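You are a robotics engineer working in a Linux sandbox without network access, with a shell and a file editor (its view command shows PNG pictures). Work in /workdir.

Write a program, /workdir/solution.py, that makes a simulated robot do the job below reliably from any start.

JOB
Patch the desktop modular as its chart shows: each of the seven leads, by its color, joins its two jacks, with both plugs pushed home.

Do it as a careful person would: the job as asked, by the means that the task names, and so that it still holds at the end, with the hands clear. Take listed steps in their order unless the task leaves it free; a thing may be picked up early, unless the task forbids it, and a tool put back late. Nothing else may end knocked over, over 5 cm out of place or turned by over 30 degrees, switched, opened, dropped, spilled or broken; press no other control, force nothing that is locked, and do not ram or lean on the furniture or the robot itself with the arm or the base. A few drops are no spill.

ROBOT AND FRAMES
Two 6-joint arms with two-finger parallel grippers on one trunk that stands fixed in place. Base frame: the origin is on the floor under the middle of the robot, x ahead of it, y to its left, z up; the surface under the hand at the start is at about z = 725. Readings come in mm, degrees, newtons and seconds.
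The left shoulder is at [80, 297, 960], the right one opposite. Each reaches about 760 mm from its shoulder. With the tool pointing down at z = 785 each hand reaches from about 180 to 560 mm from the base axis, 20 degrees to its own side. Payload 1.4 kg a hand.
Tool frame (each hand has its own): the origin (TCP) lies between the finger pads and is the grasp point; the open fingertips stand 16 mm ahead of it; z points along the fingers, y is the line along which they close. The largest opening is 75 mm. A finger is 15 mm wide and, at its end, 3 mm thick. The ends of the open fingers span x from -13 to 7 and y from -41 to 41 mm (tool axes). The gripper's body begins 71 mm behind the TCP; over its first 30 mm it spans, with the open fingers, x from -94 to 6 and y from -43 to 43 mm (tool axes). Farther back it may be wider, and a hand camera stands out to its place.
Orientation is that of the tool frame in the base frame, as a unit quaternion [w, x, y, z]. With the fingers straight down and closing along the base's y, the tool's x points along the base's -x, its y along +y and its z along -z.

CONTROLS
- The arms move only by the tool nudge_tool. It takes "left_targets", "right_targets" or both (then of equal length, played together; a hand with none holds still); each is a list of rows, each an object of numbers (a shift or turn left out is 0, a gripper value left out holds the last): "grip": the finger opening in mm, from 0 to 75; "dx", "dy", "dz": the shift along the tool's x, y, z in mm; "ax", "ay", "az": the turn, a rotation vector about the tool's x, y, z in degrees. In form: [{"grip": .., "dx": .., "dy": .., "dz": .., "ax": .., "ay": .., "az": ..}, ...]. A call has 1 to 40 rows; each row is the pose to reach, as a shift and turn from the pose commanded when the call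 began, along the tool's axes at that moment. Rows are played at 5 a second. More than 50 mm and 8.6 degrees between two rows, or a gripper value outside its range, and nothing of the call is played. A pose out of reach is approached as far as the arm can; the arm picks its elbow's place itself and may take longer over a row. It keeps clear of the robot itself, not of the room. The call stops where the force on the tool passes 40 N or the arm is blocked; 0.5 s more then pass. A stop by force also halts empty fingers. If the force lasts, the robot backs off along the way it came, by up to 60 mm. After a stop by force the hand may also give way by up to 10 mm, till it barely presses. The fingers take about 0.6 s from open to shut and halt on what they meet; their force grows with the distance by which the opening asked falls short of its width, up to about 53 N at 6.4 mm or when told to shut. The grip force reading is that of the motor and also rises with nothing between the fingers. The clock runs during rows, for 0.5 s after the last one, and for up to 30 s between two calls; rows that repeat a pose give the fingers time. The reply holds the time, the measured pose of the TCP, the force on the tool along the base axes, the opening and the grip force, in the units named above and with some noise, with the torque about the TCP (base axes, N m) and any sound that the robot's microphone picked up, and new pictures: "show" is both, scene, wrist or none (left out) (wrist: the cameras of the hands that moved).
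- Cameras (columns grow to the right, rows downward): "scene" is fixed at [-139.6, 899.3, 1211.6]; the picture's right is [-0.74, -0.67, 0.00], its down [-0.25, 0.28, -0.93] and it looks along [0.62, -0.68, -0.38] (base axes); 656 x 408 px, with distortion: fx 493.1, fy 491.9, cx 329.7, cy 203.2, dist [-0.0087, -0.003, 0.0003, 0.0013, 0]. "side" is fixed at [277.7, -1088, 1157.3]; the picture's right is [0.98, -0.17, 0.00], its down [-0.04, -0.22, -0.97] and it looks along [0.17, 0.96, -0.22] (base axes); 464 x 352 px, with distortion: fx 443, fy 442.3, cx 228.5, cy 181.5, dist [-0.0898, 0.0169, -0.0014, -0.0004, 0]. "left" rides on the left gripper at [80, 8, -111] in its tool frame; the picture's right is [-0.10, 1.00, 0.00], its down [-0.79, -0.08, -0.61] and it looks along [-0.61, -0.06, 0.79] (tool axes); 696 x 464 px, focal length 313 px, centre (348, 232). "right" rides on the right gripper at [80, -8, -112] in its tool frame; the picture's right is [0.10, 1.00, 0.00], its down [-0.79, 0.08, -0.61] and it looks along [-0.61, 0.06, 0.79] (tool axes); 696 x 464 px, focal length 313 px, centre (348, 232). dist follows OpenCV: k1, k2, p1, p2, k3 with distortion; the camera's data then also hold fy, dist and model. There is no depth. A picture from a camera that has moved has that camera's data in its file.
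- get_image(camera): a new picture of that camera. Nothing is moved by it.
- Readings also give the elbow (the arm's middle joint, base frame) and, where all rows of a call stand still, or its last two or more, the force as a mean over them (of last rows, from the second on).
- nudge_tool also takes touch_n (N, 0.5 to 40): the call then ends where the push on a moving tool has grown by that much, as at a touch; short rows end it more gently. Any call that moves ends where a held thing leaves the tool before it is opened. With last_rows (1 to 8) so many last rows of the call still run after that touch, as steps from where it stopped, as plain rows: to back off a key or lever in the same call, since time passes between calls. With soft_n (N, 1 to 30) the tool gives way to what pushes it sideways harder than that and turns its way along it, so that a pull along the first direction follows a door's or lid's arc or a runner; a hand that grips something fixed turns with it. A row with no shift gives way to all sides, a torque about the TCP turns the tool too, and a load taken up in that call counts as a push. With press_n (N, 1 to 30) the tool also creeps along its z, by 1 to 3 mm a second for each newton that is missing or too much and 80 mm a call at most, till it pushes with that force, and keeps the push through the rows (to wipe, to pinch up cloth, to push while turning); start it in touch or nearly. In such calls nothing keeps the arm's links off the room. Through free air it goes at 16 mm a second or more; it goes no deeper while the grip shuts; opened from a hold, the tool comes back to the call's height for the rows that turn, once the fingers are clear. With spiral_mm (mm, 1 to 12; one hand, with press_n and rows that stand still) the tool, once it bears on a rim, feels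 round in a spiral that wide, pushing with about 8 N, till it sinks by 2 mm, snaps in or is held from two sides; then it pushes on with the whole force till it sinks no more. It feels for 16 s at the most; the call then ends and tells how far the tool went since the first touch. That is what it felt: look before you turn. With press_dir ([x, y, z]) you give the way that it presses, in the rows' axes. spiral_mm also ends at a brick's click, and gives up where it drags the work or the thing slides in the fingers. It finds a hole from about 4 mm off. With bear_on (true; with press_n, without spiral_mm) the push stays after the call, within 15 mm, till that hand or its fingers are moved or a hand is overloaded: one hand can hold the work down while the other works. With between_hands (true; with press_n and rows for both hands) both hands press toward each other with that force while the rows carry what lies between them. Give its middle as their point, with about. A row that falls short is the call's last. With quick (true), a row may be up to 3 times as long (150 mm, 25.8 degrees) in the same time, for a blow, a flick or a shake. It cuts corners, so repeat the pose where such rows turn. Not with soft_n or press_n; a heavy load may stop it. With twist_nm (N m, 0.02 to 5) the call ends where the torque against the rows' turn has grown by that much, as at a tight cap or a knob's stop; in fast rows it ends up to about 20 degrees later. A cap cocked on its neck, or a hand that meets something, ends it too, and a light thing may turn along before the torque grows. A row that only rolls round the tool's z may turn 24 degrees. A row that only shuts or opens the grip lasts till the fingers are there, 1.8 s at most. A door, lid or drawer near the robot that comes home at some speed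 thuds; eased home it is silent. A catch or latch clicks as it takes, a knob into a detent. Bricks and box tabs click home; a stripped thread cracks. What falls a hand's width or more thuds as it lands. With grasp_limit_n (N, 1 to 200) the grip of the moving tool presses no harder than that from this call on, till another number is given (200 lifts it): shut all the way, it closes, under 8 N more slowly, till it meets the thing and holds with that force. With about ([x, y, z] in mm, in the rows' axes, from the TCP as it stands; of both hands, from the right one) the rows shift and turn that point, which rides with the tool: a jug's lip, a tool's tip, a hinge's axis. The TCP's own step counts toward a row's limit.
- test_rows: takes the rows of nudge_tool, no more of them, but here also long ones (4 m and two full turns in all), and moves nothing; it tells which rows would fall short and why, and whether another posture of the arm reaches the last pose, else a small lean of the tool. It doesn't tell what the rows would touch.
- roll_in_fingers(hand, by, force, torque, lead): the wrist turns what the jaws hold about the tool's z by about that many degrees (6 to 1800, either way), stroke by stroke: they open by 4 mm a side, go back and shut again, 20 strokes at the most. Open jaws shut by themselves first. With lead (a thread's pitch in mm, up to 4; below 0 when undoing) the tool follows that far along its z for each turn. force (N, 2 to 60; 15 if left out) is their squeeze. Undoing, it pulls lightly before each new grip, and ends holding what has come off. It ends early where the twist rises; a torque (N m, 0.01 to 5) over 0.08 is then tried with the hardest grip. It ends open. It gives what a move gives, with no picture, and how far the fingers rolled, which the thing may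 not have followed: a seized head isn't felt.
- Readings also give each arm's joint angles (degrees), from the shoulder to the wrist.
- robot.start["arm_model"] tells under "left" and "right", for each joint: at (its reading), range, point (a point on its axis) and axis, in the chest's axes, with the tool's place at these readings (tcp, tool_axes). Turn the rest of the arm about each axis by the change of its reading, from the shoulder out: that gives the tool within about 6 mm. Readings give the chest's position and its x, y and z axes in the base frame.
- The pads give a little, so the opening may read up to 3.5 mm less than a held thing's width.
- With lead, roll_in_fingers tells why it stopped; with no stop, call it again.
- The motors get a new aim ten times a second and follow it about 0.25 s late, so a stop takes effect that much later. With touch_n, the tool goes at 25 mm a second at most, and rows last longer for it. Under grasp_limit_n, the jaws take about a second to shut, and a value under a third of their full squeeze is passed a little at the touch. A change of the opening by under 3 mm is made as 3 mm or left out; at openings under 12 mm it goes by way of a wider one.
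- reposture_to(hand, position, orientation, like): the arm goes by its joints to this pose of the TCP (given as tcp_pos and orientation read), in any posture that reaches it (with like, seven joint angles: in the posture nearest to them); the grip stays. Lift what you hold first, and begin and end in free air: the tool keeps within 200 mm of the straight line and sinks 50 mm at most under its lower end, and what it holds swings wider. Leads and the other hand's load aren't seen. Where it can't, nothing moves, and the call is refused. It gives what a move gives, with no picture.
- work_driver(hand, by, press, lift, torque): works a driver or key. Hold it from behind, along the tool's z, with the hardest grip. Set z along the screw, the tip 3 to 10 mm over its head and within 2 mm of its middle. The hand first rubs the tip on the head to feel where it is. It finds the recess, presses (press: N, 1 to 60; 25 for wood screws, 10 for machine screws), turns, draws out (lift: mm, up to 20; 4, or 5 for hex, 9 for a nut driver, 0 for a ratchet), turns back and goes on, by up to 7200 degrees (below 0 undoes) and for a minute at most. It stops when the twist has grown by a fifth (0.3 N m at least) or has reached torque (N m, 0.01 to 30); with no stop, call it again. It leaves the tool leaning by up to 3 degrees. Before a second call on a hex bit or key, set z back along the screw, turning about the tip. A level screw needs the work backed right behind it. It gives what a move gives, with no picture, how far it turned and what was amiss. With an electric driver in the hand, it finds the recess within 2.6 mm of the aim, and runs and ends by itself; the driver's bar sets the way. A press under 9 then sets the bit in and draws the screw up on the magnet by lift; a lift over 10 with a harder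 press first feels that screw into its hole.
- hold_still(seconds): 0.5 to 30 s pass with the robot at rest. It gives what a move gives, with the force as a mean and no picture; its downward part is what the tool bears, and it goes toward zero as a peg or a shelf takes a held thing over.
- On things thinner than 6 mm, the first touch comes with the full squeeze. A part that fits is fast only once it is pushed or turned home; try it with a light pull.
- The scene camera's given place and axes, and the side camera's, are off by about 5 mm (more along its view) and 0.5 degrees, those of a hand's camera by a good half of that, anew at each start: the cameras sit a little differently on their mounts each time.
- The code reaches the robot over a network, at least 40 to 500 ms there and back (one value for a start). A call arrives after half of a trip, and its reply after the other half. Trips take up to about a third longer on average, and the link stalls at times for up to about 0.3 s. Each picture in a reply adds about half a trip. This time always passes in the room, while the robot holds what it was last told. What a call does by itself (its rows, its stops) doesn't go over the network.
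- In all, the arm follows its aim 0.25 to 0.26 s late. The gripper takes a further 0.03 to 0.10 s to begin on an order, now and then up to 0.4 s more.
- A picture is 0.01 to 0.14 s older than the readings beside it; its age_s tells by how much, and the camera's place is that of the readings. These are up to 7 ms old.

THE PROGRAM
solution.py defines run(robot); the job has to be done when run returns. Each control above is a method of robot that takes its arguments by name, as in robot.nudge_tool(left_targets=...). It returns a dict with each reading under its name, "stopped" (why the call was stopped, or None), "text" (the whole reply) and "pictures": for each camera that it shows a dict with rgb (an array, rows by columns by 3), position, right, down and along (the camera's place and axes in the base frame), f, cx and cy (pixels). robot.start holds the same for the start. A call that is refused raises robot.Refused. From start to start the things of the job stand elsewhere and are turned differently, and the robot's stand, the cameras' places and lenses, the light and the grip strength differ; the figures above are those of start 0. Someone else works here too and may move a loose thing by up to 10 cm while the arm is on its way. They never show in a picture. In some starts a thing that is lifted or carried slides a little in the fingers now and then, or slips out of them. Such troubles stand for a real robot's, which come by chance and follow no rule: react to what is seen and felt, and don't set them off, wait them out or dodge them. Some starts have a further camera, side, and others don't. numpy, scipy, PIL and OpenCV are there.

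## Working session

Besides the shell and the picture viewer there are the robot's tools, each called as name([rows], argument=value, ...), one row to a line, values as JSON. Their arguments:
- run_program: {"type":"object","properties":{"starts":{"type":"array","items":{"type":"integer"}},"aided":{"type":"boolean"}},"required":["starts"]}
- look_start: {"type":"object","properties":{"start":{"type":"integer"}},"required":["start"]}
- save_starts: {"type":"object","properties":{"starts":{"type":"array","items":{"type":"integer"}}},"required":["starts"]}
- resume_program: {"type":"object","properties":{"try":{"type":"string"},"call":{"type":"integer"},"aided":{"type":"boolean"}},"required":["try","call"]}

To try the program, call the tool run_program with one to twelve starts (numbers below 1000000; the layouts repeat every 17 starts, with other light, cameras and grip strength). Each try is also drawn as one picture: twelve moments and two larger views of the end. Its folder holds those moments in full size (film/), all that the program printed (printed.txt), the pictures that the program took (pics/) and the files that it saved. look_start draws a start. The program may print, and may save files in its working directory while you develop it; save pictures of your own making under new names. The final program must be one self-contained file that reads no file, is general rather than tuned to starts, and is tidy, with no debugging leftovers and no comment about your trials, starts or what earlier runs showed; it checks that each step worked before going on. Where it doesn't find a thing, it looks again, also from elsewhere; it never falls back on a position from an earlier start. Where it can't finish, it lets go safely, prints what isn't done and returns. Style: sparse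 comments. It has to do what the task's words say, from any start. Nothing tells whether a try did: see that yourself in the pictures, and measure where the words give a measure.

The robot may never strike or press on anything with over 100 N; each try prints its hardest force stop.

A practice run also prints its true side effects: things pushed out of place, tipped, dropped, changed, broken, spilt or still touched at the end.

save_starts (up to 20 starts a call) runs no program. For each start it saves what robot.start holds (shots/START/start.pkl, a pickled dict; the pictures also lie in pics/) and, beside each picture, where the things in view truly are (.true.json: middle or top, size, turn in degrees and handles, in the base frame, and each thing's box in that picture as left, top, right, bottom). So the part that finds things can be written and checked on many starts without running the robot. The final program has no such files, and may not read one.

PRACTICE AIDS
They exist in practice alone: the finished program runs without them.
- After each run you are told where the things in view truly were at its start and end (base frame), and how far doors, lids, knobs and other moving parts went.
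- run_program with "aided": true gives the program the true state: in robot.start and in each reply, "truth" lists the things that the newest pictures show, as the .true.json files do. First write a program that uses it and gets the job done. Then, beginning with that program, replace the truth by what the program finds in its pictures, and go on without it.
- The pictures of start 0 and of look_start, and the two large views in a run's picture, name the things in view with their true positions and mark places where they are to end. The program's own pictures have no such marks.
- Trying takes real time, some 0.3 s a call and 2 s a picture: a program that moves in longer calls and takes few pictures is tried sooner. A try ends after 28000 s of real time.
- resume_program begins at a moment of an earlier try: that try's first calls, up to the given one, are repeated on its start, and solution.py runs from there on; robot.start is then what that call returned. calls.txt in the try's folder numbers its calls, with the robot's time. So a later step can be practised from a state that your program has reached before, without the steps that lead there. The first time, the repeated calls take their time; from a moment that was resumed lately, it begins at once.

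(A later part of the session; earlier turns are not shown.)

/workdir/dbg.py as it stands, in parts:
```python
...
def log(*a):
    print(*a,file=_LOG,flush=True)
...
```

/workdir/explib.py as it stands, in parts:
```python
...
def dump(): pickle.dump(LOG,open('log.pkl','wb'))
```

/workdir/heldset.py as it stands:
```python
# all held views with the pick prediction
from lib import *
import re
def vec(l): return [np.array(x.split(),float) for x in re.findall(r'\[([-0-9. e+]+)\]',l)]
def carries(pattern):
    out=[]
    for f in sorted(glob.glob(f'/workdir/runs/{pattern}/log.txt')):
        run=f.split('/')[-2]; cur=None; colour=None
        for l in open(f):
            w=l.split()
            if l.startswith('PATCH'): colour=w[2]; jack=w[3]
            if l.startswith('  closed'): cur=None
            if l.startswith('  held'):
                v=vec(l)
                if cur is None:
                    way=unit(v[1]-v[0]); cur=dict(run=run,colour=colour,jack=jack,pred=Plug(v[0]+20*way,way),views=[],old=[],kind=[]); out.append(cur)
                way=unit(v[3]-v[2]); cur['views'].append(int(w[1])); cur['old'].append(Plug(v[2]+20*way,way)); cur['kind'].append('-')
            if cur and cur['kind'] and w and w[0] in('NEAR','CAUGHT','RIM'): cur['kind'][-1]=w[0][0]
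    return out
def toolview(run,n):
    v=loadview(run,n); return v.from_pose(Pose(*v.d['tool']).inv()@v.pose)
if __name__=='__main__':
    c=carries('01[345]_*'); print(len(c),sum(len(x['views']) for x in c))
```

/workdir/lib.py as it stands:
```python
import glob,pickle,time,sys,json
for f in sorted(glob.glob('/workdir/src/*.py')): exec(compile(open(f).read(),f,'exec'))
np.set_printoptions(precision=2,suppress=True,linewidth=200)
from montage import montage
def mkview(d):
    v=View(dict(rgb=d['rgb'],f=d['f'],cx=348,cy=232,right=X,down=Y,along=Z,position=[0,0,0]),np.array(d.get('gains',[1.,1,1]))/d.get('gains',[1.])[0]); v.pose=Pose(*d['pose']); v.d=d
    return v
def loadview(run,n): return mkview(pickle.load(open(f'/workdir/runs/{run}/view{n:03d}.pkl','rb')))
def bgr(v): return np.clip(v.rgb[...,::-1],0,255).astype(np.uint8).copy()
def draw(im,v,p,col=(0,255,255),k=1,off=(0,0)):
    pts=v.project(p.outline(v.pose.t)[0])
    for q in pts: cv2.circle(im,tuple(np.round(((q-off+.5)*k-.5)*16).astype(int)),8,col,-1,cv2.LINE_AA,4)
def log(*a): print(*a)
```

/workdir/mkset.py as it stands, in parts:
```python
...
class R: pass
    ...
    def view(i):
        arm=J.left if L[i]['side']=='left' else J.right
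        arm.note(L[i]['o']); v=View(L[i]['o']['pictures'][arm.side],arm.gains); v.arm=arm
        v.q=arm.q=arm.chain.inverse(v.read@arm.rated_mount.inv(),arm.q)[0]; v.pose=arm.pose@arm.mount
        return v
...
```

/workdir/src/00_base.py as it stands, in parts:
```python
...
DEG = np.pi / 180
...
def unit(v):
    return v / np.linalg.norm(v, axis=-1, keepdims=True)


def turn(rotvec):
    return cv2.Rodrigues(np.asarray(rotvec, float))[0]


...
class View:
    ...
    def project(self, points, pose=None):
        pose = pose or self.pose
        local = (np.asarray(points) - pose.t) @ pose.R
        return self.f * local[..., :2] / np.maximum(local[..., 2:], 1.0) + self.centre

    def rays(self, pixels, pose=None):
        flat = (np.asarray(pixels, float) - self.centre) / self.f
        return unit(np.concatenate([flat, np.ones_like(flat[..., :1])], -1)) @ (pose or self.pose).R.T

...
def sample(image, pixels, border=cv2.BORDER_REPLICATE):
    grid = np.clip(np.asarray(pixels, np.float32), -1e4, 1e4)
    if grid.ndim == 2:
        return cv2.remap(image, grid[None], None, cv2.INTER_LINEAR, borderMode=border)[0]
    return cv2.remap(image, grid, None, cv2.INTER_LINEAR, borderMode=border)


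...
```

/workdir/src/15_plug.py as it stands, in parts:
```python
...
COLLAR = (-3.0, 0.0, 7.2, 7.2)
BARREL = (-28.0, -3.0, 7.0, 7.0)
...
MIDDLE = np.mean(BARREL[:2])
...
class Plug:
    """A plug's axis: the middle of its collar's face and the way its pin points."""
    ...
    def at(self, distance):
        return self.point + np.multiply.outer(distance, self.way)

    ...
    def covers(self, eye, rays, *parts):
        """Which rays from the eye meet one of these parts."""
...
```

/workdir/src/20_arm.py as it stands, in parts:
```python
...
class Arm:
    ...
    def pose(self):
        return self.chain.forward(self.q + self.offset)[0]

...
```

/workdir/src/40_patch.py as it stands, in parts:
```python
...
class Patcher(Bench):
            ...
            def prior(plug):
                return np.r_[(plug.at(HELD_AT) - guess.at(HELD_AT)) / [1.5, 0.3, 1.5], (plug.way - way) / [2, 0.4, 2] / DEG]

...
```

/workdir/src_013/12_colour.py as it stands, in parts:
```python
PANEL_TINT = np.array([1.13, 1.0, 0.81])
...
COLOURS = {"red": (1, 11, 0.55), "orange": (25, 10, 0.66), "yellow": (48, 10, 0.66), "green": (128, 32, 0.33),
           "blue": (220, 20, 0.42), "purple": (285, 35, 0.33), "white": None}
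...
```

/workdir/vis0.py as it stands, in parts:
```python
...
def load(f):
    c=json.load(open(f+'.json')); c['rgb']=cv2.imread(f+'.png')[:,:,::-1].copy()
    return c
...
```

View /workdir/v/a.png

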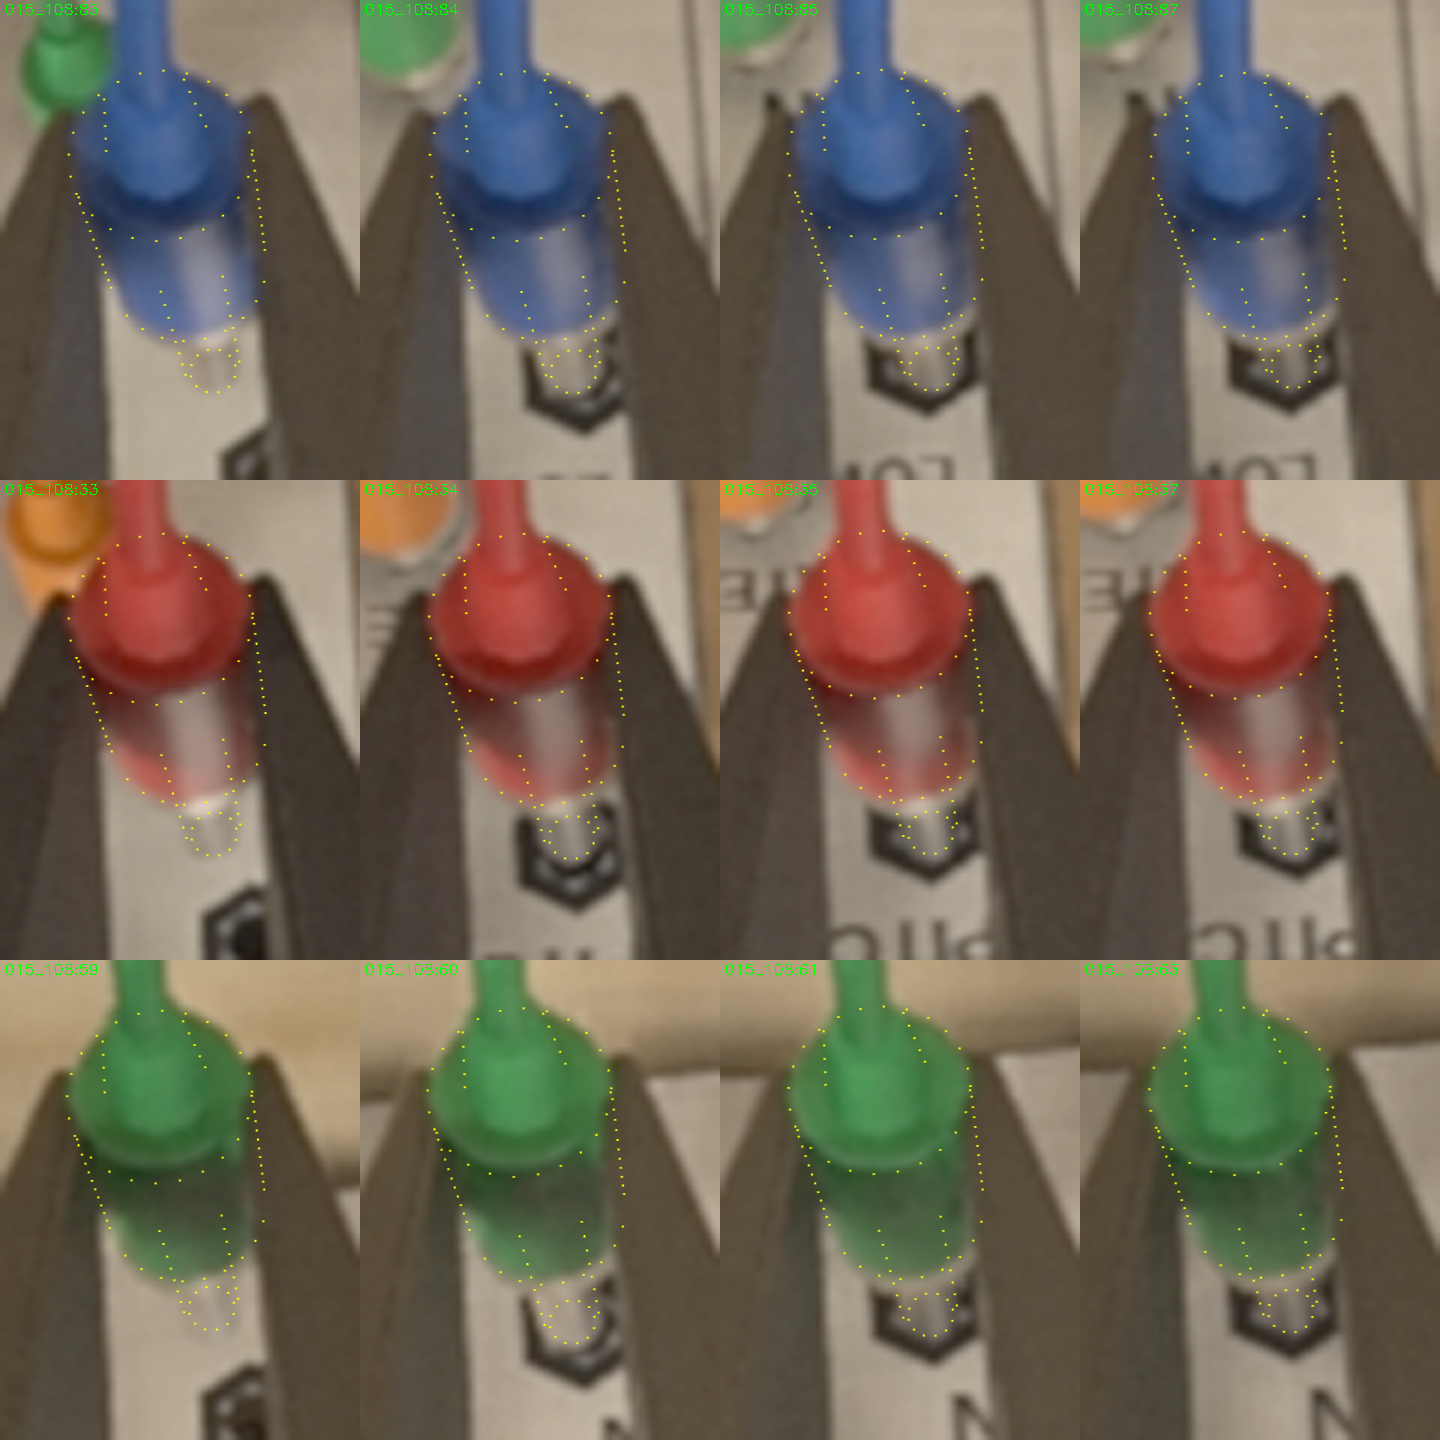

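```bash
cd /workdir; cat > t25.py <<'E'
import re,glob,sys,numpy as np
def vec(l): return [np.array(x.split(),float) for x in re.findall(r'\[([-0-9. e+]+)\]',l)]
F=lambda v:'(%.1f %.1f %.1f)'%tuple(v)
for f in sorted(glob.glob(f'runs/{sys.argv[1]}*/log.txt')):
    L=open(f).read().split('\n'); print(f)
    for i,l in enumerate(L):
        if l.startswith('PATCH'): head=' '.join(l.split()[2:5]); k=0
        if l.startswith('  NEAR'): near=vec(l); cr=[]; pr=[]; k+=1
        if l.startswith('   creep') and l.split()[1] in('-5','-2.5','0'): cr.append(vec(l)[0])
        if l.startswith('   press'): pr.append(vec(l)[0])
        if l.startswith('  ENTER') and k<3: print(head[:9].ljust(9),l.split()[1][0],F(cr[-1]),'|',*map(F,pr[:2]),'..',len(pr),*map(F,pr[-2:]))
E
python3 t25.py 015_start108;python3 t25.py 015_start101;python3 t25.py 015_start117
```

```text
runs/015_start108/log.txt
orange 14 T (-0.7 0.0 -1.9) | (2.2 0.1 -1.4) (2.9 0.1 -0.2) .. 4 (2.8 0.3 -0.9) (5.9 0.5 -0.4)
orange 9  T (-0.5 -1.0 -1.2) | (0.8 -1.6 -1.1) (1.4 -1.6 -0.3) .. 10 (4.8 -1.4 0.5) (6.0 -1.4 0.8)
red 0 lef F (-0.4 0.3 -0.3) | (1.0 0.1 0.6) (1.2 0.2 1.6) .. 8 (0.7 -0.3 1.6) (1.1 -0.4 1.6)
red 0 lef F (-1.5 -0.2 -1.1) | (1.1 -0.4 0.8) (1.6 -0.1 2.1) .. 8 (1.3 -0.7 1.7) (1.7 -0.7 1.8)
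red 11 le F (-2.5 -0.1 -1.1) | (-2.0 -0.0 -0.7) (-1.6 -0.4 -0.2) .. 10 (-1.6 0.3 -0.2) (-0.4 0.3 -0.6)
red 11 le F (-2.7 0.4 -1.0) | (-2.2 0.5 -0.8) (-1.8 0.0 0.2) .. 10 (-2.0 0.2 0.6) (-1.3 0.1 0.3)
green 12  F (-0.4 -0.8 0.0) | (0.6 -0.5 0.4) (1.1 -0.3 1.2) .. 9 (0.6 0.1 1.8) (1.1 0.2 2.0)
green 12  F (0.4 -0.1 -0.1) | (1.8 0.5 0.6) (2.0 -0.3 2.0) .. 8 (1.8 0.7 2.0) (2.2 0.8 2.1)
green 2 l F (-1.1 1.0 0.0) | (0.2 0.3 0.8) (0.7 -0.5 1.8) .. 8 (1.0 -0.0 1.7) (1.6 0.5 1.7)
green 2 l F (-1.1 -0.7 -0.9) | (0.8 0.0 0.3) (1.2 0.3 1.7) .. 7 (1.0 1.1 2.0) (1.4 1.4 1.8)
blue 3 le F (-2.4 -0.4 -1.3) | (-0.5 0.2 0.2) (0.2 0.1 1.4) .. 8 (0.3 1.0 1.5) (0.5 1.2 1.8)
blue 3 le F (-0.0 -1.4 -0.3) | (1.2 0.6 0.3) (1.9 0.1 1.5) .. 9 (1.5 1.2 1.7) (2.3 1.2 1.7)
blue 15 l F (-0.3 -0.3 -0.6) | (1.4 1.0 0.5) (2.1 0.8 1.3) .. 9 (1.5 1.1 1.5) (2.2 1.3 1.6)
blue 15 l T (-2.5 1.2 0.0) | (1.8 2.4 2.9) (1.5 2.9 2.4) .. 7 (4.6 1.1 -1.0) (5.4 0.7 -0.9)
purple 5  F (-0.5 0.5 -2.0) | (0.7 1.0 -1.5) (1.5 0.9 -0.5) .. 10 (2.4 1.2 0.2) (3.2 1.2 0.4)
purple 5  T (-1.2 0.6 -0.3) | (0.3 0.6 0.1) (0.6 0.8 1.2) .. 9 (3.0 0.8 1.1) (5.2 1.0 1.4)
purple 16 F (-0.6 0.3 -0.6) | (0.9 0.9 -0.5) (1.7 0.9 0.6) .. 10 (1.2 1.1 0.5) (1.7 1.4 0.4)
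purple 16 T (-0.9 0.2 -1.4) | (1.5 1.3 -0.4) (2.4 1.4 0.8) .. 6 (3.6 1.2 -0.1) (5.0 1.2 0.1)
white 6 l T (-4.1 1.1 -1.6) | (-1.1 0.8 0.9) (-0.5 0.6 2.1) .. 7 (3.0 0.9 1.7) (5.0 0.8 1.9)
white 17  T (-1.7 1.1 1.0) | (-0.3 0.8 1.6) (-0.5 0.9 0.6) .. 5 (4.2 0.4 -0.5) (6.8 0.3 -0.3)
yellow 13 T (-1.3 0.3 -1.6) | (1.6 1.1 0.2) (2.4 0.9 1.3) .. 7 (3.4 1.5 1.5) (5.8 1.9 1.8)
yellow 1  F (-0.6 0.3 -0.1) | (0.4 -0.3 -0.2) (0.4 0.2 1.0) .. 10 (0.3 -0.1 1.7) (1.9 -0.3 1.2)
yellow 1  T (-0.6 -0.6 1.6) | (0.2 -0.8 1.8) (1.3 -0.3 0.1) .. 4 (4.4 1.0 0.1) (5.2 0.2 0.3)
runs/015_start101/log.txt
orange 14 T (-1.3 -0.1 -0.9) | (2.0 1.5 0.8) (2.7 1.7 3.4) .. 5 (3.0 2.3 1.2) (6.0 2.5 1.4)
orange 9  F (-0.8 -0.8 -1.0) | (-0.0 -0.5 -0.1) (1.0 0.2 2.8) .. 5 (1.1 1.2 1.4) (1.6 1.0 1.5)
orange 9  T (-0.5 0.1 -0.7) | (3.3 1.2 0.4) (5.2 1.0 0.5) .. 2 (3.3 1.2 0.4) (5.2 1.0 0.5)
red 0 lef T (-0.6 0.2 -0.4) | (1.9 0.6 0.1) (2.5 0.7 2.2) .. 7 (4.7 0.8 0.7) (8.7 0.7 1.3)
red 11 le T (-1.0 0.7 -1.3) | (1.8 0.6 0.4) (2.2 0.3 2.6) .. 5 (4.3 1.1 0.8) (9.2 1.4 1.2)
green 12  T (-2.0 1.6 -3.2) | (4.2 1.7 -0.3) (6.9 1.9 -0.3) .. 2 (4.2 1.7 -0.3) (6.9 1.9 -0.3)
green 2 l T (0.1 -0.9 -0.9) | (4.0 0.0 0.0) (8.4 0.1 0.4) .. 2 (4.0 0.0 0.0) (8.4 0.1 0.4)
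blue 3 le F (-0.5 -0.4 -0.0) | (0.8 0.4 0.8) (1.0 1.0 3.5) .. 5 (1.4 1.4 2.4) (1.8 1.6 2.5)
blue 3 le T (-0.3 0.6 -0.6) | (3.4 1.2 0.1) (4.6 1.6 -0.0) .. 3 (4.6 1.6 -0.0) (7.0 1.7 0.8)
blue 15 l F (-0.4 2.7 -0.4) | (1.5 2.1 0.8) (2.2 2.1 3.2) .. 5 (2.2 2.5 1.7) (3.0 2.8 1.3)
blue 15 l T (-2.5 0.4 -1.4) | (0.8 3.7 -0.6) (2.9 2.4 2.7) .. 4 (3.7 2.3 0.4) (9.5 2.6 0.6)
purple 5  F (0.0 -0.5 0.0) | (1.2 -1.5 0.3) (2.1 -1.6 2.0) .. 7 (1.8 -1.9 0.7) (2.2 -2.1 0.7)
purple 5  T (-1.9 -0.5 1.8) | (0.4 -2.5 1.7) (1.1 -2.4 -0.8) .. 3 (1.1 -2.4 -0.8) (5.5 -0.7 -1.6)
purple 16 T (-0.7 0.5 -0.9) | (3.8 -0.0 -0.6) (5.8 -0.3 -0.9) .. 2 (3.8 -0.0 -0.6) (5.8 -0.3 -0.9)
white 6 r T (-1.2 0.3 -2.2) | (0.7 -1.8 -2.0) (2.5 -1.1 1.4) .. 5 (3.4 -1.2 -0.2) (5.9 -1.3 -0.3)
white 17  T (-1.9 -1.4 -2.2) | (1.6 -1.3 -0.4) (2.5 -0.9 1.0) .. 4 (3.5 -0.4 -0.9) (9.4 -0.1 -0.5)
yellow 13 T (-0.2 -1.1 -1.1) | (0.9 -2.3 -1.1) (2.1 -1.6 1.2) .. 7 (2.0 -1.0 0.7) (6.8 -1.1 -0.1)
yellow 1  T (-0.3 -0.5 0.7) | (0.4 -0.6 0.6) (1.0 -1.5 2.8) .. 5 (2.0 0.3 0.8) (6.1 0.9 1.1)
runs/015_start117/log.txt
orange 9  T (-1.1 -0.6 -1.8) | (3.1 1.1 -0.3) (5.6 1.5 0.3) .. 2 (3.1 1.1 -0.3) (5.6 1.5 0.3)
orange 14 T (0.2 -0.3 -0.1) | (1.4 0.8 0.0) (2.4 0.8 2.6) .. 5 (2.3 1.8 0.6) (4.3 2.2 0.6)
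red 0 lef T (-3.9 -0.3 -3.0) | (0.8 -0.0 0.1) (1.7 0.7 2.7) .. 5 (3.9 0.5 -0.2) (8.8 0.8 0.5)
red 11 le F (0.1 0.2 0.2) | (0.8 1.1 0.6) (1.6 0.3 3.2) .. 5 (1.9 1.2 1.0) (2.3 1.9 1.1)
red 11 le T (-0.4 -0.1 1.0) | (0.4 0.5 1.4) (0.8 0.0 0.0) .. 5 (4.8 0.8 -0.9) (8.2 1.5 -0.0)
green 12  F (-2.3 0.5 -0.8) | (1.3 0.0 0.7) (2.7 0.5 3.4) .. 5 (2.2 1.1 1.1) (3.7 1.5 1.1)
green 12  T (0.3 0.1 -0.3) | (2.4 0.2 -0.0) (3.6 0.5 2.8) .. 4 (2.8 0.5 0.4) (6.9 0.9 0.7)
green 2 l T (-1.7 1.2 -1.4) | (1.0 0.8 -0.2) (2.0 0.2 2.4) .. 5 (1.7 0.2 0.2) (5.2 -0.1 -0.0)
blue 3 le T (-0.6 -0.7 -0.2) | (1.1 -0.3 -0.5) (2.5 0.2 2.1) .. 4 (4.7 0.3 -0.5) (9.3 0.9 0.0)
blue 15 l T (-0.5 0.5 -1.1) | (2.6 0.5 -0.2) (4.2 0.5 -0.7) .. 3 (4.2 0.5 -0.7) (9.3 1.4 -0.3)
purple 5  T (-1.0 -0.4 -0.8) | (2.0 0.2 -0.3) (2.8 0.7 2.3) .. 5 (4.7 1.9 0.4) (7.2 2.1 0.7)
purple 16 T (-0.5 -0.4 0.1) | (1.7 0.4 0.6) (3.0 1.0 3.1) .. 4 (2.5 0.8 0.9) (6.9 1.4 1.3)
purple 16 T (15.2 0.6 3.4) | (19.9 5.8 2.3) .. 1 (19.9 5.8 2.3)
purple 16 T (-0.6 -0.9 0.2) | (1.1 0.7 0.8) (2.4 0.8 3.8) .. 5 (1.9 2.1 1.4) (4.5 2.2 1.4)
white 6 r T (0.4 -0.9 -1.4) | (6.3 -3.1 -0.8) .. 1 (6.3 -3.1 -0.8)
white 17  T (1.1 -1.5 0.8) | (7.6 -1.8 1.4) .. 1 (7.6 -1.8 1.4)
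yellow 13 F (-0.7 1.2 0.1) | (0.3 1.4 0.2) (1.2 1.8 3.0) .. 5 (1.1 2.3 0.7) (2.1 3.0 0.6)
yellow 13 T (-1.4 0.1 0.5) | (-0.3 0.8 1.4) (0.3 1.0 0.1) .. 5 (3.3 0.9 -1.1) (6.0 1.2 0.0)
yellow 1  T (0.3 0.6 -0.4) | (2.5 -0.4 0.0) (4.2 -0.9 0.1) .. 3 (4.2 -0.9 0.1) (6.3 -1.0 0.7)
```

```bash
cd /workdir && grep -l spiral *.py; grep -n spiral e*.py | head -5 | cut -c1-220; cat e13.py; head -3 runs/015_start108/joints.txt
```

```text
def aim_of(arm,goal,way,point,force):
    q = arm.joints_for(goal)[0]
    onward = arm.joints_for(goal.shifted(3 * way), q)[0] - q
    wrench = np.r_[force, np.cross(point - goal.t, force)]
    spring = arm.chain.forward(q + arm.offset)[1].T @ wrench / arm.STIFFNESS
    spring *= min(1, arm.MOST_LAG / (np.abs(spring).max() + 1e-9))
    return q + arm.PLAY * np.clip(onward / (0.1 * DEG), -1, 1) + spring
# (roll, pitch, yaw, side, up)
O=(0,0,0,0,0)
VAR={'none':[O],'pitch+':[(0,2.5,0,0,0)],'pitch-':[(0,-2.5,0,0,0)],'yaw+':[(0,0,2.5,0,0)],'yaw-':[(0,0,-2.5,0,0)],
 'up':[(0,0,0,0,2.5)],'down':[(0,0,0,0,-2.5)],'left':[(0,0,0,2.5,0)],'right':[(0,0,0,-2.5,0)],
 'wforce':[(0,0,0,0,-4),(0,0,0,4,0),(0,0,0,0,4),(0,0,0,-4,0),O],
 'wangle':[(0,2.5,0,0,0),(0,0,2.5,0,0),(0,-2.5,0,0,0),(0,0,-2.5,0,0),O],
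 'wroll':[(5,0,0,0,0),(-5,0,0,0,0),(5,0,0,0,0),(-5,0,0,0,0),O]}
def trial(J,arm,panel,jack,held,name):
    ahead,force,mouth=panel.R[:,0],5.0,panel(JACKS[jack])
    for _ in range(14):
        depth=J.tip(arm,panel,jack,held)[0]
        goal=J.aimed(panel,jack,held,depth+3-0.15*force)
        aims=[]
        for v in VAR[name]:
            R=turn(panel.R@np.array(v[:3])*DEG)
            g=Pose(R@goal.R,mouth+R@(goal.t-mouth))
            aims+=[aim_of(arm,g,ahead,mouth,panel.R@np.r_[force,v[3:]])]*2
        went=arm.play(aims)
        t=J.tip(arm,panel,jack,held)
        log('   home',force,t,arm.force,panel.R.T@goal.error_to(arm.pose)[3:]/DEG)
        if not went or t[0]>12.5+0.2*force: return force
        force+=(1.25 if force<10 else 2.5)*(t[0]<depth+1.2)
        if force>15: return 99
    return 98
def run(robot):
    J=Patcher(robot); rng=np.random.default_rng(START)
    try:
        J.find_panel()
        J.calibrate(J.left, [(170, 170, 900, -25, 35), (100, 190, 860, 0, 25, 15), (90, 60, 850, 10, 45),(90, -120, 850, 0, 30, -15), (170, -150, 900, 20, 35)])
        J.look_for(['orange'],[J.panel([-115,170,0])])
        arm=J.left
        plug=min(J.loose['orange'],key=lambda p:abs(p.yaw))
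        held=J.pick(arm,'orange',plug)
        panel=J.panel
        for jack in (12,14):
            above=J.aimed(panel,jack,held,-35); arm.travel(above,830)
            for name in rng.permutation(list(VAR)):
                arm.move(J.aimed(panel,jack,held,-24),step=8,rest=2)
                for miss in ((0, 0), (0, 0), (2, 0), (-2, 0)):
                    for depth in (-20, -16, -13): arm.creep(J.aimed(panel, jack, held, depth))
                    view=arm.look()
                    held,panel=J.see_held(arm,'orange',held,view),J.local_panel(view)
                    if J.enter(arm, panel.shifted(panel.R @ np.r_[0, miss] + 1.3 * Z), jack, held): break
                    arm.move(J.aimed(panel,jack,held,-24),step=6)
                else: continue
                F=trial(J,arm,panel,jack,held,name)
                arm.relax()
                view=arm.look(); seen,p2=J.see_held(arm,'orange',held,view),J.local_panel(view)
                log('TRIAL',name,jack,F,J.tip(arm,panel,jack,held),J.tip(arm,p2,jack,seen),'tilt',round(np.arcsin(held.way[2])/DEG,1),round(np.arcsin(seen.way[2])/DEG,1),'true pitch/yaw',(p2.R.T@arm.pose.R@seen.way)[[2,1]]/DEG)
                held=seen
                for force in (4,7,10,13,16):
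                    d=J.tip(arm,panel,jack,held)[0]
                    if d<2: break
                    arm.push(J.aimed(panel,jack,held,d-4),-panel.R[:,0],panel(JACKS[jack]),-force*panel.R[:,0])
                    log('   pull',force,J.tip(arm,panel,jack,held),arm.force)
            arm.move(J.aimed(panel,jack,held,-30),step=8,rest=2)
    except Exception: log(traceback.format_exc()); print('crash')
move right 0 0.484 26.676 93.887 59.32 89.423 -0.771 nan nan nan nan nan nan -31.707 -5.561 113.375 59.89 81.456 -31.176 -31.396 -4.518 112.251 59.179 82.465 -30.063
move left 0 -16.708 6.88 88.498 84.615 90.838 -17.511 nan nan nan nan nan nan 33.742 -13.827 135.83 24.491 111.521 27.492 33.86 -14.334 135.043 25.632 110.765 27.151
move left 1 33.915 -14.234 134.822 25.809 110.84 27.148 33.742 -13.827 135.83 24.491 111.521 27.492 19.703 -1.782 133.145 13.914 104.887 19.635 20.217 -2.513 134.552 14.711 105.946 20.495
```

```bash
cd /workdir && cat > t26.py <<'E'
from heldset import *
import colorsys
SL=np.arange(-6,6.1,2); LI=np.arange(-5,3.1,.25); PI=np.arange(-12,12.1,.75)
def normed(level,floor):
    slopes=np.stack([cv2.Sobel(level,cv2.CV_32F,dx,1-dx,scale=1/8).reshape(*level.shape[:2],-1) for dx in (1,0)])
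    size=np.sqrt((slopes**2).sum((0,3)))
    return slopes/(cv2.dilate(size,np.ones((5,5),np.uint8))+floor)[...,None]
def fields(view,colour):
    level=np.log(view.smooth+15)
    tint=np.array(colorsys.hsv_to_rgb((COLOURS[colour] or (215,))[0]/360,1,1)); tint=unit(tint-tint.mean()).astype(np.float32)
    lin=view.smooth@tint-view.gray*float(PANEL_TINT@tint/PANEL_TINT.mean())
    return dict(g=normed(level,.04),c=normed(level@tint,.015),l=normed(lin,1.5),b=normed(view.smooth,3))
RINGS=dict(end=(-40,3.0,0,80,7,'g'),neck=(-28,4.1,0,80,9,'g'),low=(-28,6.8,0,70,13,'g'),top=(-28,7.0,100,150,10,'g'),topc=(-28,7.0,100,150,10,'c'),topl=(-28,7.0,100,150,10,'l'),
  front=(-3,7.0,0,55,11,'g'),frontc=(-3,7.0,0,55,11,'c'),frontl=(-3,7.0,0,55,11,'l'),tip=(29.0,2.7,0,90,9,'g'),tipb=(29.0,2.7,0,90,9,'b'))
def maps(view,held,colour):
    F=fields(view,colour); eye=view.pose.t
    S={k:np.zeros((len(PI),len(SL),len(LI)),np.float16) for k in RINGS}
    up=np.cross(held.way,Y); shifts=np.multiply.outer(SL,held.way)[:,None]+np.outer(LI,up)
    for i,pitch in enumerate(PI):
        way=turn(Y*pitch*DEG)@held.way
        plug=Plug(held.at(MIDDLE)-MIDDLE*way,way)
        toward=unit(eye-plug.at((eye-plug.point)@way)); side=np.cross(way,toward)
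        for k,(s,r,a0,a1,n,f) in RINGS.items():
            a=(np.linspace(-a1,a1,n) if a0==0 else np.outer([1,-1],np.linspace(a0,a1,n//2)).ravel())*DEG
            out=np.outer(np.cos(a),toward)+np.outer(np.sin(a),side)
            pts=plug.at(s)+r*out; p0=view.project(pts)
            nr=unit(view.project(pts+.1*np.cross(way,out))-p0)[:,::-1]*[1,-1]; nr*=np.sign(((p0-view.project(plug.at(s)))*nr).sum(1))[:,None]
            px=view.project(pts+shifts[:,:,None]).reshape(-1,n,2)
            e=sum(sample(F[f][d],px).reshape(len(px),n,-1)*nr[:,d,None] for d in (0,1))
            e=(e**2).sum(-1) if f in 'gb' else (-e[...,0]).clip(0)**2
            if s>1: e=np.where(plug.covers(eye,view.rays(view.project(pts+out*.5)),COLLAR,BARREL),.1,e)
            S[k][i]=e.sum(-1).reshape(len(SL),len(LI))
    return S
def crop(v):
    x0,y0=290,140
    v=copy.copy(v); v.smooth=np.ascontiguousarray(v.smooth[y0:y0+150,x0:x0+120]); v.gray=cv2.GaussianBlur(v.gray,(0,0),.7)[y0:y0+150,x0:x0+120]; v.centre=v.centre-[x0,y0]; return v
if __name__=='__main__':
    out=[]
    for c in carries('015_*'):
        if 'C' not in c['kind']: continue
        k=c['kind'].index('C'); L=open(f"runs/{c['run']}/log.txt").read().split('\n')
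        i=[j for j,l in enumerate(L) if l.startswith(f"  held {c['views'][k]} ")][0]; _,after,ang=vec(L[i+1]); seen=c['old'][k]
        up=np.cross(seen.way,Y)
        mouth=seen.at(29.7-after[0])-up*(after[2]-after[0]*ang[1]*DEG)
        rec=dict(c,mouth=mouth,after=after,S=[maps(crop(toolview(c['run'],c['views'][j])),c['pred'],c['colour']) for j in (0,1,k)],k=k)
        rec['pred']=(c['pred'].point,c['pred'].way); rec['old']=[(p.point,p.way) for p in c['old']]
        out.append(rec)
    pickle.dump(out,open('heldS.pkl','wb')); print(len(out))
E
time python3 t26.py
cat > t27.py <<'E'
from t26 import *
D=pickle.load(open('heldS.pkl','rb'))
G=np.meshgrid(PI,SL,LI,indexing='ij')
def err(p,d):
    up=np.cross(p.way,Y); return (p.point-d['mouth'])@up
def mk(d,g):
    h=Plug(*d['pred']); way=turn(Y*g[0]*DEG)@h.way
    return Plug(h.at(MIDDLE+g[1])+g[2]*np.cross(h.way,Y)-MIDDLE*way,way)
def est(d,js,W,prior=(2.5,2,1.5),beta=1.):
    T=sum(w*d['S'][j][k].astype(float) for j in js for k,w in W.items())/len(js)
    T=T-3*np.log1p(((G[0]/prior[0])**2+(G[1]/prior[1])**2+((G[2]+.8)/prior[2])**2)/4)
    w=np.exp(beta*(T-T.max())); w/=w.sum(); return [(w*g).sum() for g in G]
def stat(name,e):
    e=np.array(e); m=np.median(e); a=abs(e-m); print(name.ljust(42),'med %.2f  p50 %.2f p80 %.2f p95 %.2f max %.2f'%(m,*np.percentile(a,[50,80,95,100])))
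if __name__=='__main__':
    stat('pred',[err(Plug(*d['pred']),d) for d in D])
    stat('old first',[err(Plug(*d['old'][0]),d) for d in D]); stat('old near',[err(Plug(*d['old'][1]),d) for d in D])
    for names in ('low','low top neck end','low frontc','low frontl','low topc frontc','low topl frontl','low neck topl frontl','low neck end topl frontl','low neck topl frontl tip','low neck topl frontl tipb','frontl','frontl tip'):
        for js in ([0],[1],[2]): stat(f'{names} {js}',[err(mk(d,est(d,js,{k:1 for k in names.split()})),d) for d in D])
E
python3 t27.py
```

```text
119
pred                                       med 0.13  p50 0.86 p80 1.83 p95 3.86 max 11.88
old first                                  med -0.39  p50 0.74 p80 1.53 p95 3.66 max 18.07
old near                                   med -0.19  p50 0.68 p80 1.28 p95 3.22 max 18.94
low [0]                                    med -0.61  p50 0.76 p80 1.70 p95 3.80 max 12.23
low [1]                                    med -0.63  p50 0.82 p80 1.58 p95 3.91 max 12.17
low [2]                                    med -0.67  p50 0.86 p80 1.67 p95 3.82 max 12.07
low top neck end [0]                       med -0.40  p50 0.78 p80 1.66 p95 3.79 max 12.36
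low top neck end [1]                       med -0.37  p50 0.82 p80 1.79 p95 3.87 max 11.76
low top neck end [2]                       med -0.44  p50 0.81 p80 1.76 p95 3.74 max 11.97
low frontc [0]                             med -0.74  p50 0.82 p80 1.40 p95 3.14 max 12.21
low frontc [1]                             med -0.71  p50 0.79 p80 1.32 p95 3.01 max 11.89
low frontc [2]                             med -0.34  p50 0.41 p80 0.84 p95 2.10 max 12.11
low frontl [0]                             med -0.62  p50 0.78 p80 1.46 p95 3.07 max 12.35
low frontl [1]                             med -0.63  p50 0.77 p80 1.47 p95 2.89 max 12.14
low frontl [2]                             med -0.07  p50 0.48 p80 0.94 p95 2.00 max 12.24
low topc frontc [0]                        med -0.92  p50 0.74 p80 1.35 p95 2.63 max 12.09
low topc frontc [1]                        med -0.92  p50 0.70 p80 1.22 p95 2.98 max 11.68
low topc frontc [2]                        med -0.47  p50 0.32 p80 0.68 p95 1.74 max 11.99
low topl frontl [0]                        med -0.70  p50 0.70 p80 1.31 p95 2.72 max 12.37
low topl frontl [1]                        med -0.72  p50 0.71 p80 1.33 p95 2.66 max 12.14
low topl frontl [2]                        med -0.06  p50 0.31 p80 0.62 p95 1.36 max 12.23
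low neck topl frontl [0]                   med -0.61  p50 0.72 p80 1.33 p95 2.54 max 12.34
low neck topl frontl [1]                   med -0.53  p50 0.70 p80 1.33 p95 2.57 max 12.20
low neck topl frontl [2]                   med 0.07  p50 0.30 p80 0.59 p95 1.36 max 12.36
low neck end topl frontl [0]               med -0.60  p50 0.67 p80 1.26 p95 2.60 max 12.30
low neck end topl frontl [1]               med -0.55  p50 0.67 p80 1.26 p95 2.59 max 12.12
low neck end topl frontl [2]               med -0.06  p50 0.32 p80 0.57 p95 1.27 max 11.75
low neck topl frontl tip [0]               med -0.57  p50 0.71 p80 1.33 p95 2.80 max 12.43
low neck topl frontl tip [1]               med -0.13  p50 0.71 p80 1.22 p95 2.46 max 12.88
low neck topl frontl tip [2]               med -0.17  p50 0.27 p80 0.52 p95 1.45 max 11.02
low neck topl frontl tipb [0]              med -0.53  p50 0.69 p80 1.28 p95 2.80 max 12.47
low neck topl frontl tipb [1]              med -0.21  p50 0.71 p80 1.24 p95 2.37 max 12.87
low neck topl frontl tipb [2]              med -0.08  p50 0.26 p80 0.57 p95 1.62 max 11.47
frontl [0]                                 med -0.76  p50 0.83 p80 1.45 p95 3.06 max 12.73
frontl [1]                                 med -0.70  p50 0.80 p80 1.44 p95 2.94 max 12.51
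frontl [2]                                 med -0.34  p50 0.60 p80 1.04 p95 2.17 max 11.64
frontl tip [0]                             med -0.74  p50 0.82 p80 1.48 p95 3.74 max 13.02
frontl tip [1]                             med -0.07  p50 0.77 p80 1.50 p95 3.23 max 13.28
frontl tip [2]                             med -0.42  p50 0.47 p80 0.86 p95 1.97 max 10.45
real	0m59.662s
user	0m58.605s
sys	0m0.319s
```

```bash
cd /workdir && cat > t28.py <<'E'
from t27 import *
W={k:1 for k in 'low neck end topl frontl'.split()}
rows=[]
for d in D:
    g=[est(d,[j],W) for j in range(3)]; P=[mk(d,x) for x in g]; e=[err(p,d) for p in P]
    tips=[(p.at(29.7)-Plug(*d['pred']).at(29.7))@np.cross(p.way,Y) for p in P]
    rows.append((*g[0],*tips,*e))
    if abs(e[2])>1 or abs(tips[0]-tips[1])>.9 or abs(tips[0])>3.3: print(d['run'][9:],d['views'][0],d['views'][d['k']],d['colour'],'tips',np.round(tips,1),'err',np.round(e,1),np.round(g,1).tolist(),d['after'])
rows=np.array(rows); print(rows.mean(0),rows.std(0)); print(np.percentile(abs(rows[:,3]-rows[:,4]),[50,80,95]))
for run in sorted({d['run'] for d in D}):
    m=[d['run']==run for d in D]; print(run,np.median(rows[m],axis=0))
for c in COLOURS:
    m=[d['colour']==c for d in D]; print(c,np.median(rows[m],axis=0))
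E
python3 t28.py
```

```text
108 19 21 orange tips [-1.3 -1.9 -1.7] err [1.3 1.  1. ] [[-1.2, 1.6, -2.3], [-0.1, 1.3, -2.0], [-0.7, 1.4, -2.3]] [18.26 -0.14 -1.05]
108 44 54 red tips [-2.8 -3.7 -4.2] err [2.2 1.5 0.9] [[0.5, 0.8, -2.4], [2.0, 1.0, -2.2], [1.5, 1.6, -3.1]] [17.08  0.08 -1.02]
111 97 99 white tips [0.2 0.3 1.3] err [-2.  -2.  -1.4] [[-0.4, -0.3, -0.1], [-0.4, -0.4, -0.0], [-2.0, -0.5, -0.2]] [15.46 -0.06  0.19]
112 137 145 white tips [ 0.4 -1.  -0.2] err [-1.5 -2.8 -2. ] [[-2.5, 0.4, -1.5], [0.2, 0.5, -0.8], [-0.2, 0.5, -0.3]] [9.61 0.42 5.11]
112 162 164 yellow tips [2.4 1.7 2.1] err [-2.9 -3.4 -3.1] [[-1.1, -2.6, 1.5], [-0.5, -2.3, 1.3], [-0.8, -2.5, 1.5]] [13.01 -0.02 -2.7 ]
112 199 203 yellow tips [-1.7 -0.5 -2.7] err [1.1 2.1 0.3] [[1.3, 0.3, -0.7], [0.0, 0.7, -0.5], [2.6, 1.0, -0.7]] [11.35 -0.02 -2.37]
114 85 89 purple tips [-1.4 -1.4  2.4] err [-4.8 -4.9 -2.4] [[0.2, 0.1, -1.3], [0.0, 0.3, -1.4], [-3.7, -0.6, -0.6]] [18.32 -0.22 -2.3 ]
114 94 96 white tips [-1.1 -0.8  0.1] err [-12.9 -12.7 -11.8] [[-0.6, -0.6, -1.6], [-0.8, -0.7, -1.5], [-1.5, -0.6, -1.1]] [14.61 -5.07 -5.94]
114 119 125 white tips [-0.1 -0.4 -1.4] err [2.3 2.  1.2] [[-1.2, -0.1, -1.1], [-0.7, -0.2, -1.0], [0.5, -0.2, -1.0]] [ 6.56  0.13 -2.71]
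115 91 99 purple tips [-1.  -1.   0.1] err [-2.4 -2.3 -1.1] [[-0.4, 1.3, -1.3], [-0.2, 1.2, -1.1], [0.6, 1.2, 0.6]] [14.66 -0.28  0.32]
116 115 117 white tips [-1.5 -1.2 -2. ] err [-1.2 -1.  -1.2] [[0.3, 0.1, -1.2], [0.1, -0.3, -1.1], [2.0, 0.5, -0.4]] [15.64 -0.24  0.64]
116 150 152 yellow tips [-3.9 -3.8 -3.9] err [-1.2 -1.1 -1.2] [[-0.7, -2.0, -4.4], [-0.6, -2.0, -4.3], [-0.5, -2.3, -4.3]] [18.27 -0.15  0.61]
117 95 97 purple tips [2.6 3.2 1.9] err [-2.5 -2.3 -2.9] [[-4.0, 0.1, -0.5], [-5.0, 0.5, -0.7], [-3.0, -0.1, -0.5]] [16.97 -0.15 -1.07]
[-0.77  0.52 -1.19 -0.59 -0.56  0.13 -0.72 -0.69 -0.2 ] [1.01 0.92 0.82 0.9  0.95 1.49 1.65 1.64 1.26]
[0.13 0.32 0.59]
015_start101 [-0.28 -0.46 -0.8  -0.26 -0.13  0.97 -0.83 -0.67  0.12]
015_start108 [-1.09  1.26 -2.05 -1.01 -0.87 -1.23  0.68  0.66  0.4 ]
015_start111 [-0.89  1.04 -0.82  0.22  0.17  0.9  -0.38 -0.41  0.17]
015_start112 [-0.69  1.26 -1.52 -0.93 -0.79 -0.49 -0.41 -0.43 -0.12]
015_start114 [-0.93  0.15 -1.51 -0.8  -0.67  0.06 -0.2  -0.48  0.12]
015_start115 [-0.45  0.77 -0.93 -0.56 -0.31  1.07 -1.1  -1.09 -0.25]
015_start116 [-0.38  0.12 -0.99 -0.88 -0.91  0.14 -1.2  -1.03 -0.27]
015_start117 [-0.86  0.13 -1.04 -0.39 -0.45  0.33 -1.15 -1.15 -0.16]
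red [-0.61  0.81 -1.65 -0.45 -0.5  -0.04  0.09  0.11  0.2 ]
orange [-1.2   0.89 -1.62 -0.87 -0.91  0.19 -0.94 -0.82  0.03]
yellow [-0.72  0.8  -1.49 -1.02 -0.7  -0.33 -0.26 -0.19  0.08]
green [-1.16  0.49 -1.09 -0.03 -0.    1.03 -0.8  -0.71 -0.08]
blue [-0.33  0.67 -0.76 -0.51 -0.33  0.65 -0.79 -0.71 -0.1 ]
purple [-1.32  0.3  -1.3  -0.8  -0.67  0.63 -1.17 -1.16 -0.25]
white [-0.2  -0.09 -1.07 -0.76 -0.79  0.16 -0.78 -0.8  -0.3 ]
```

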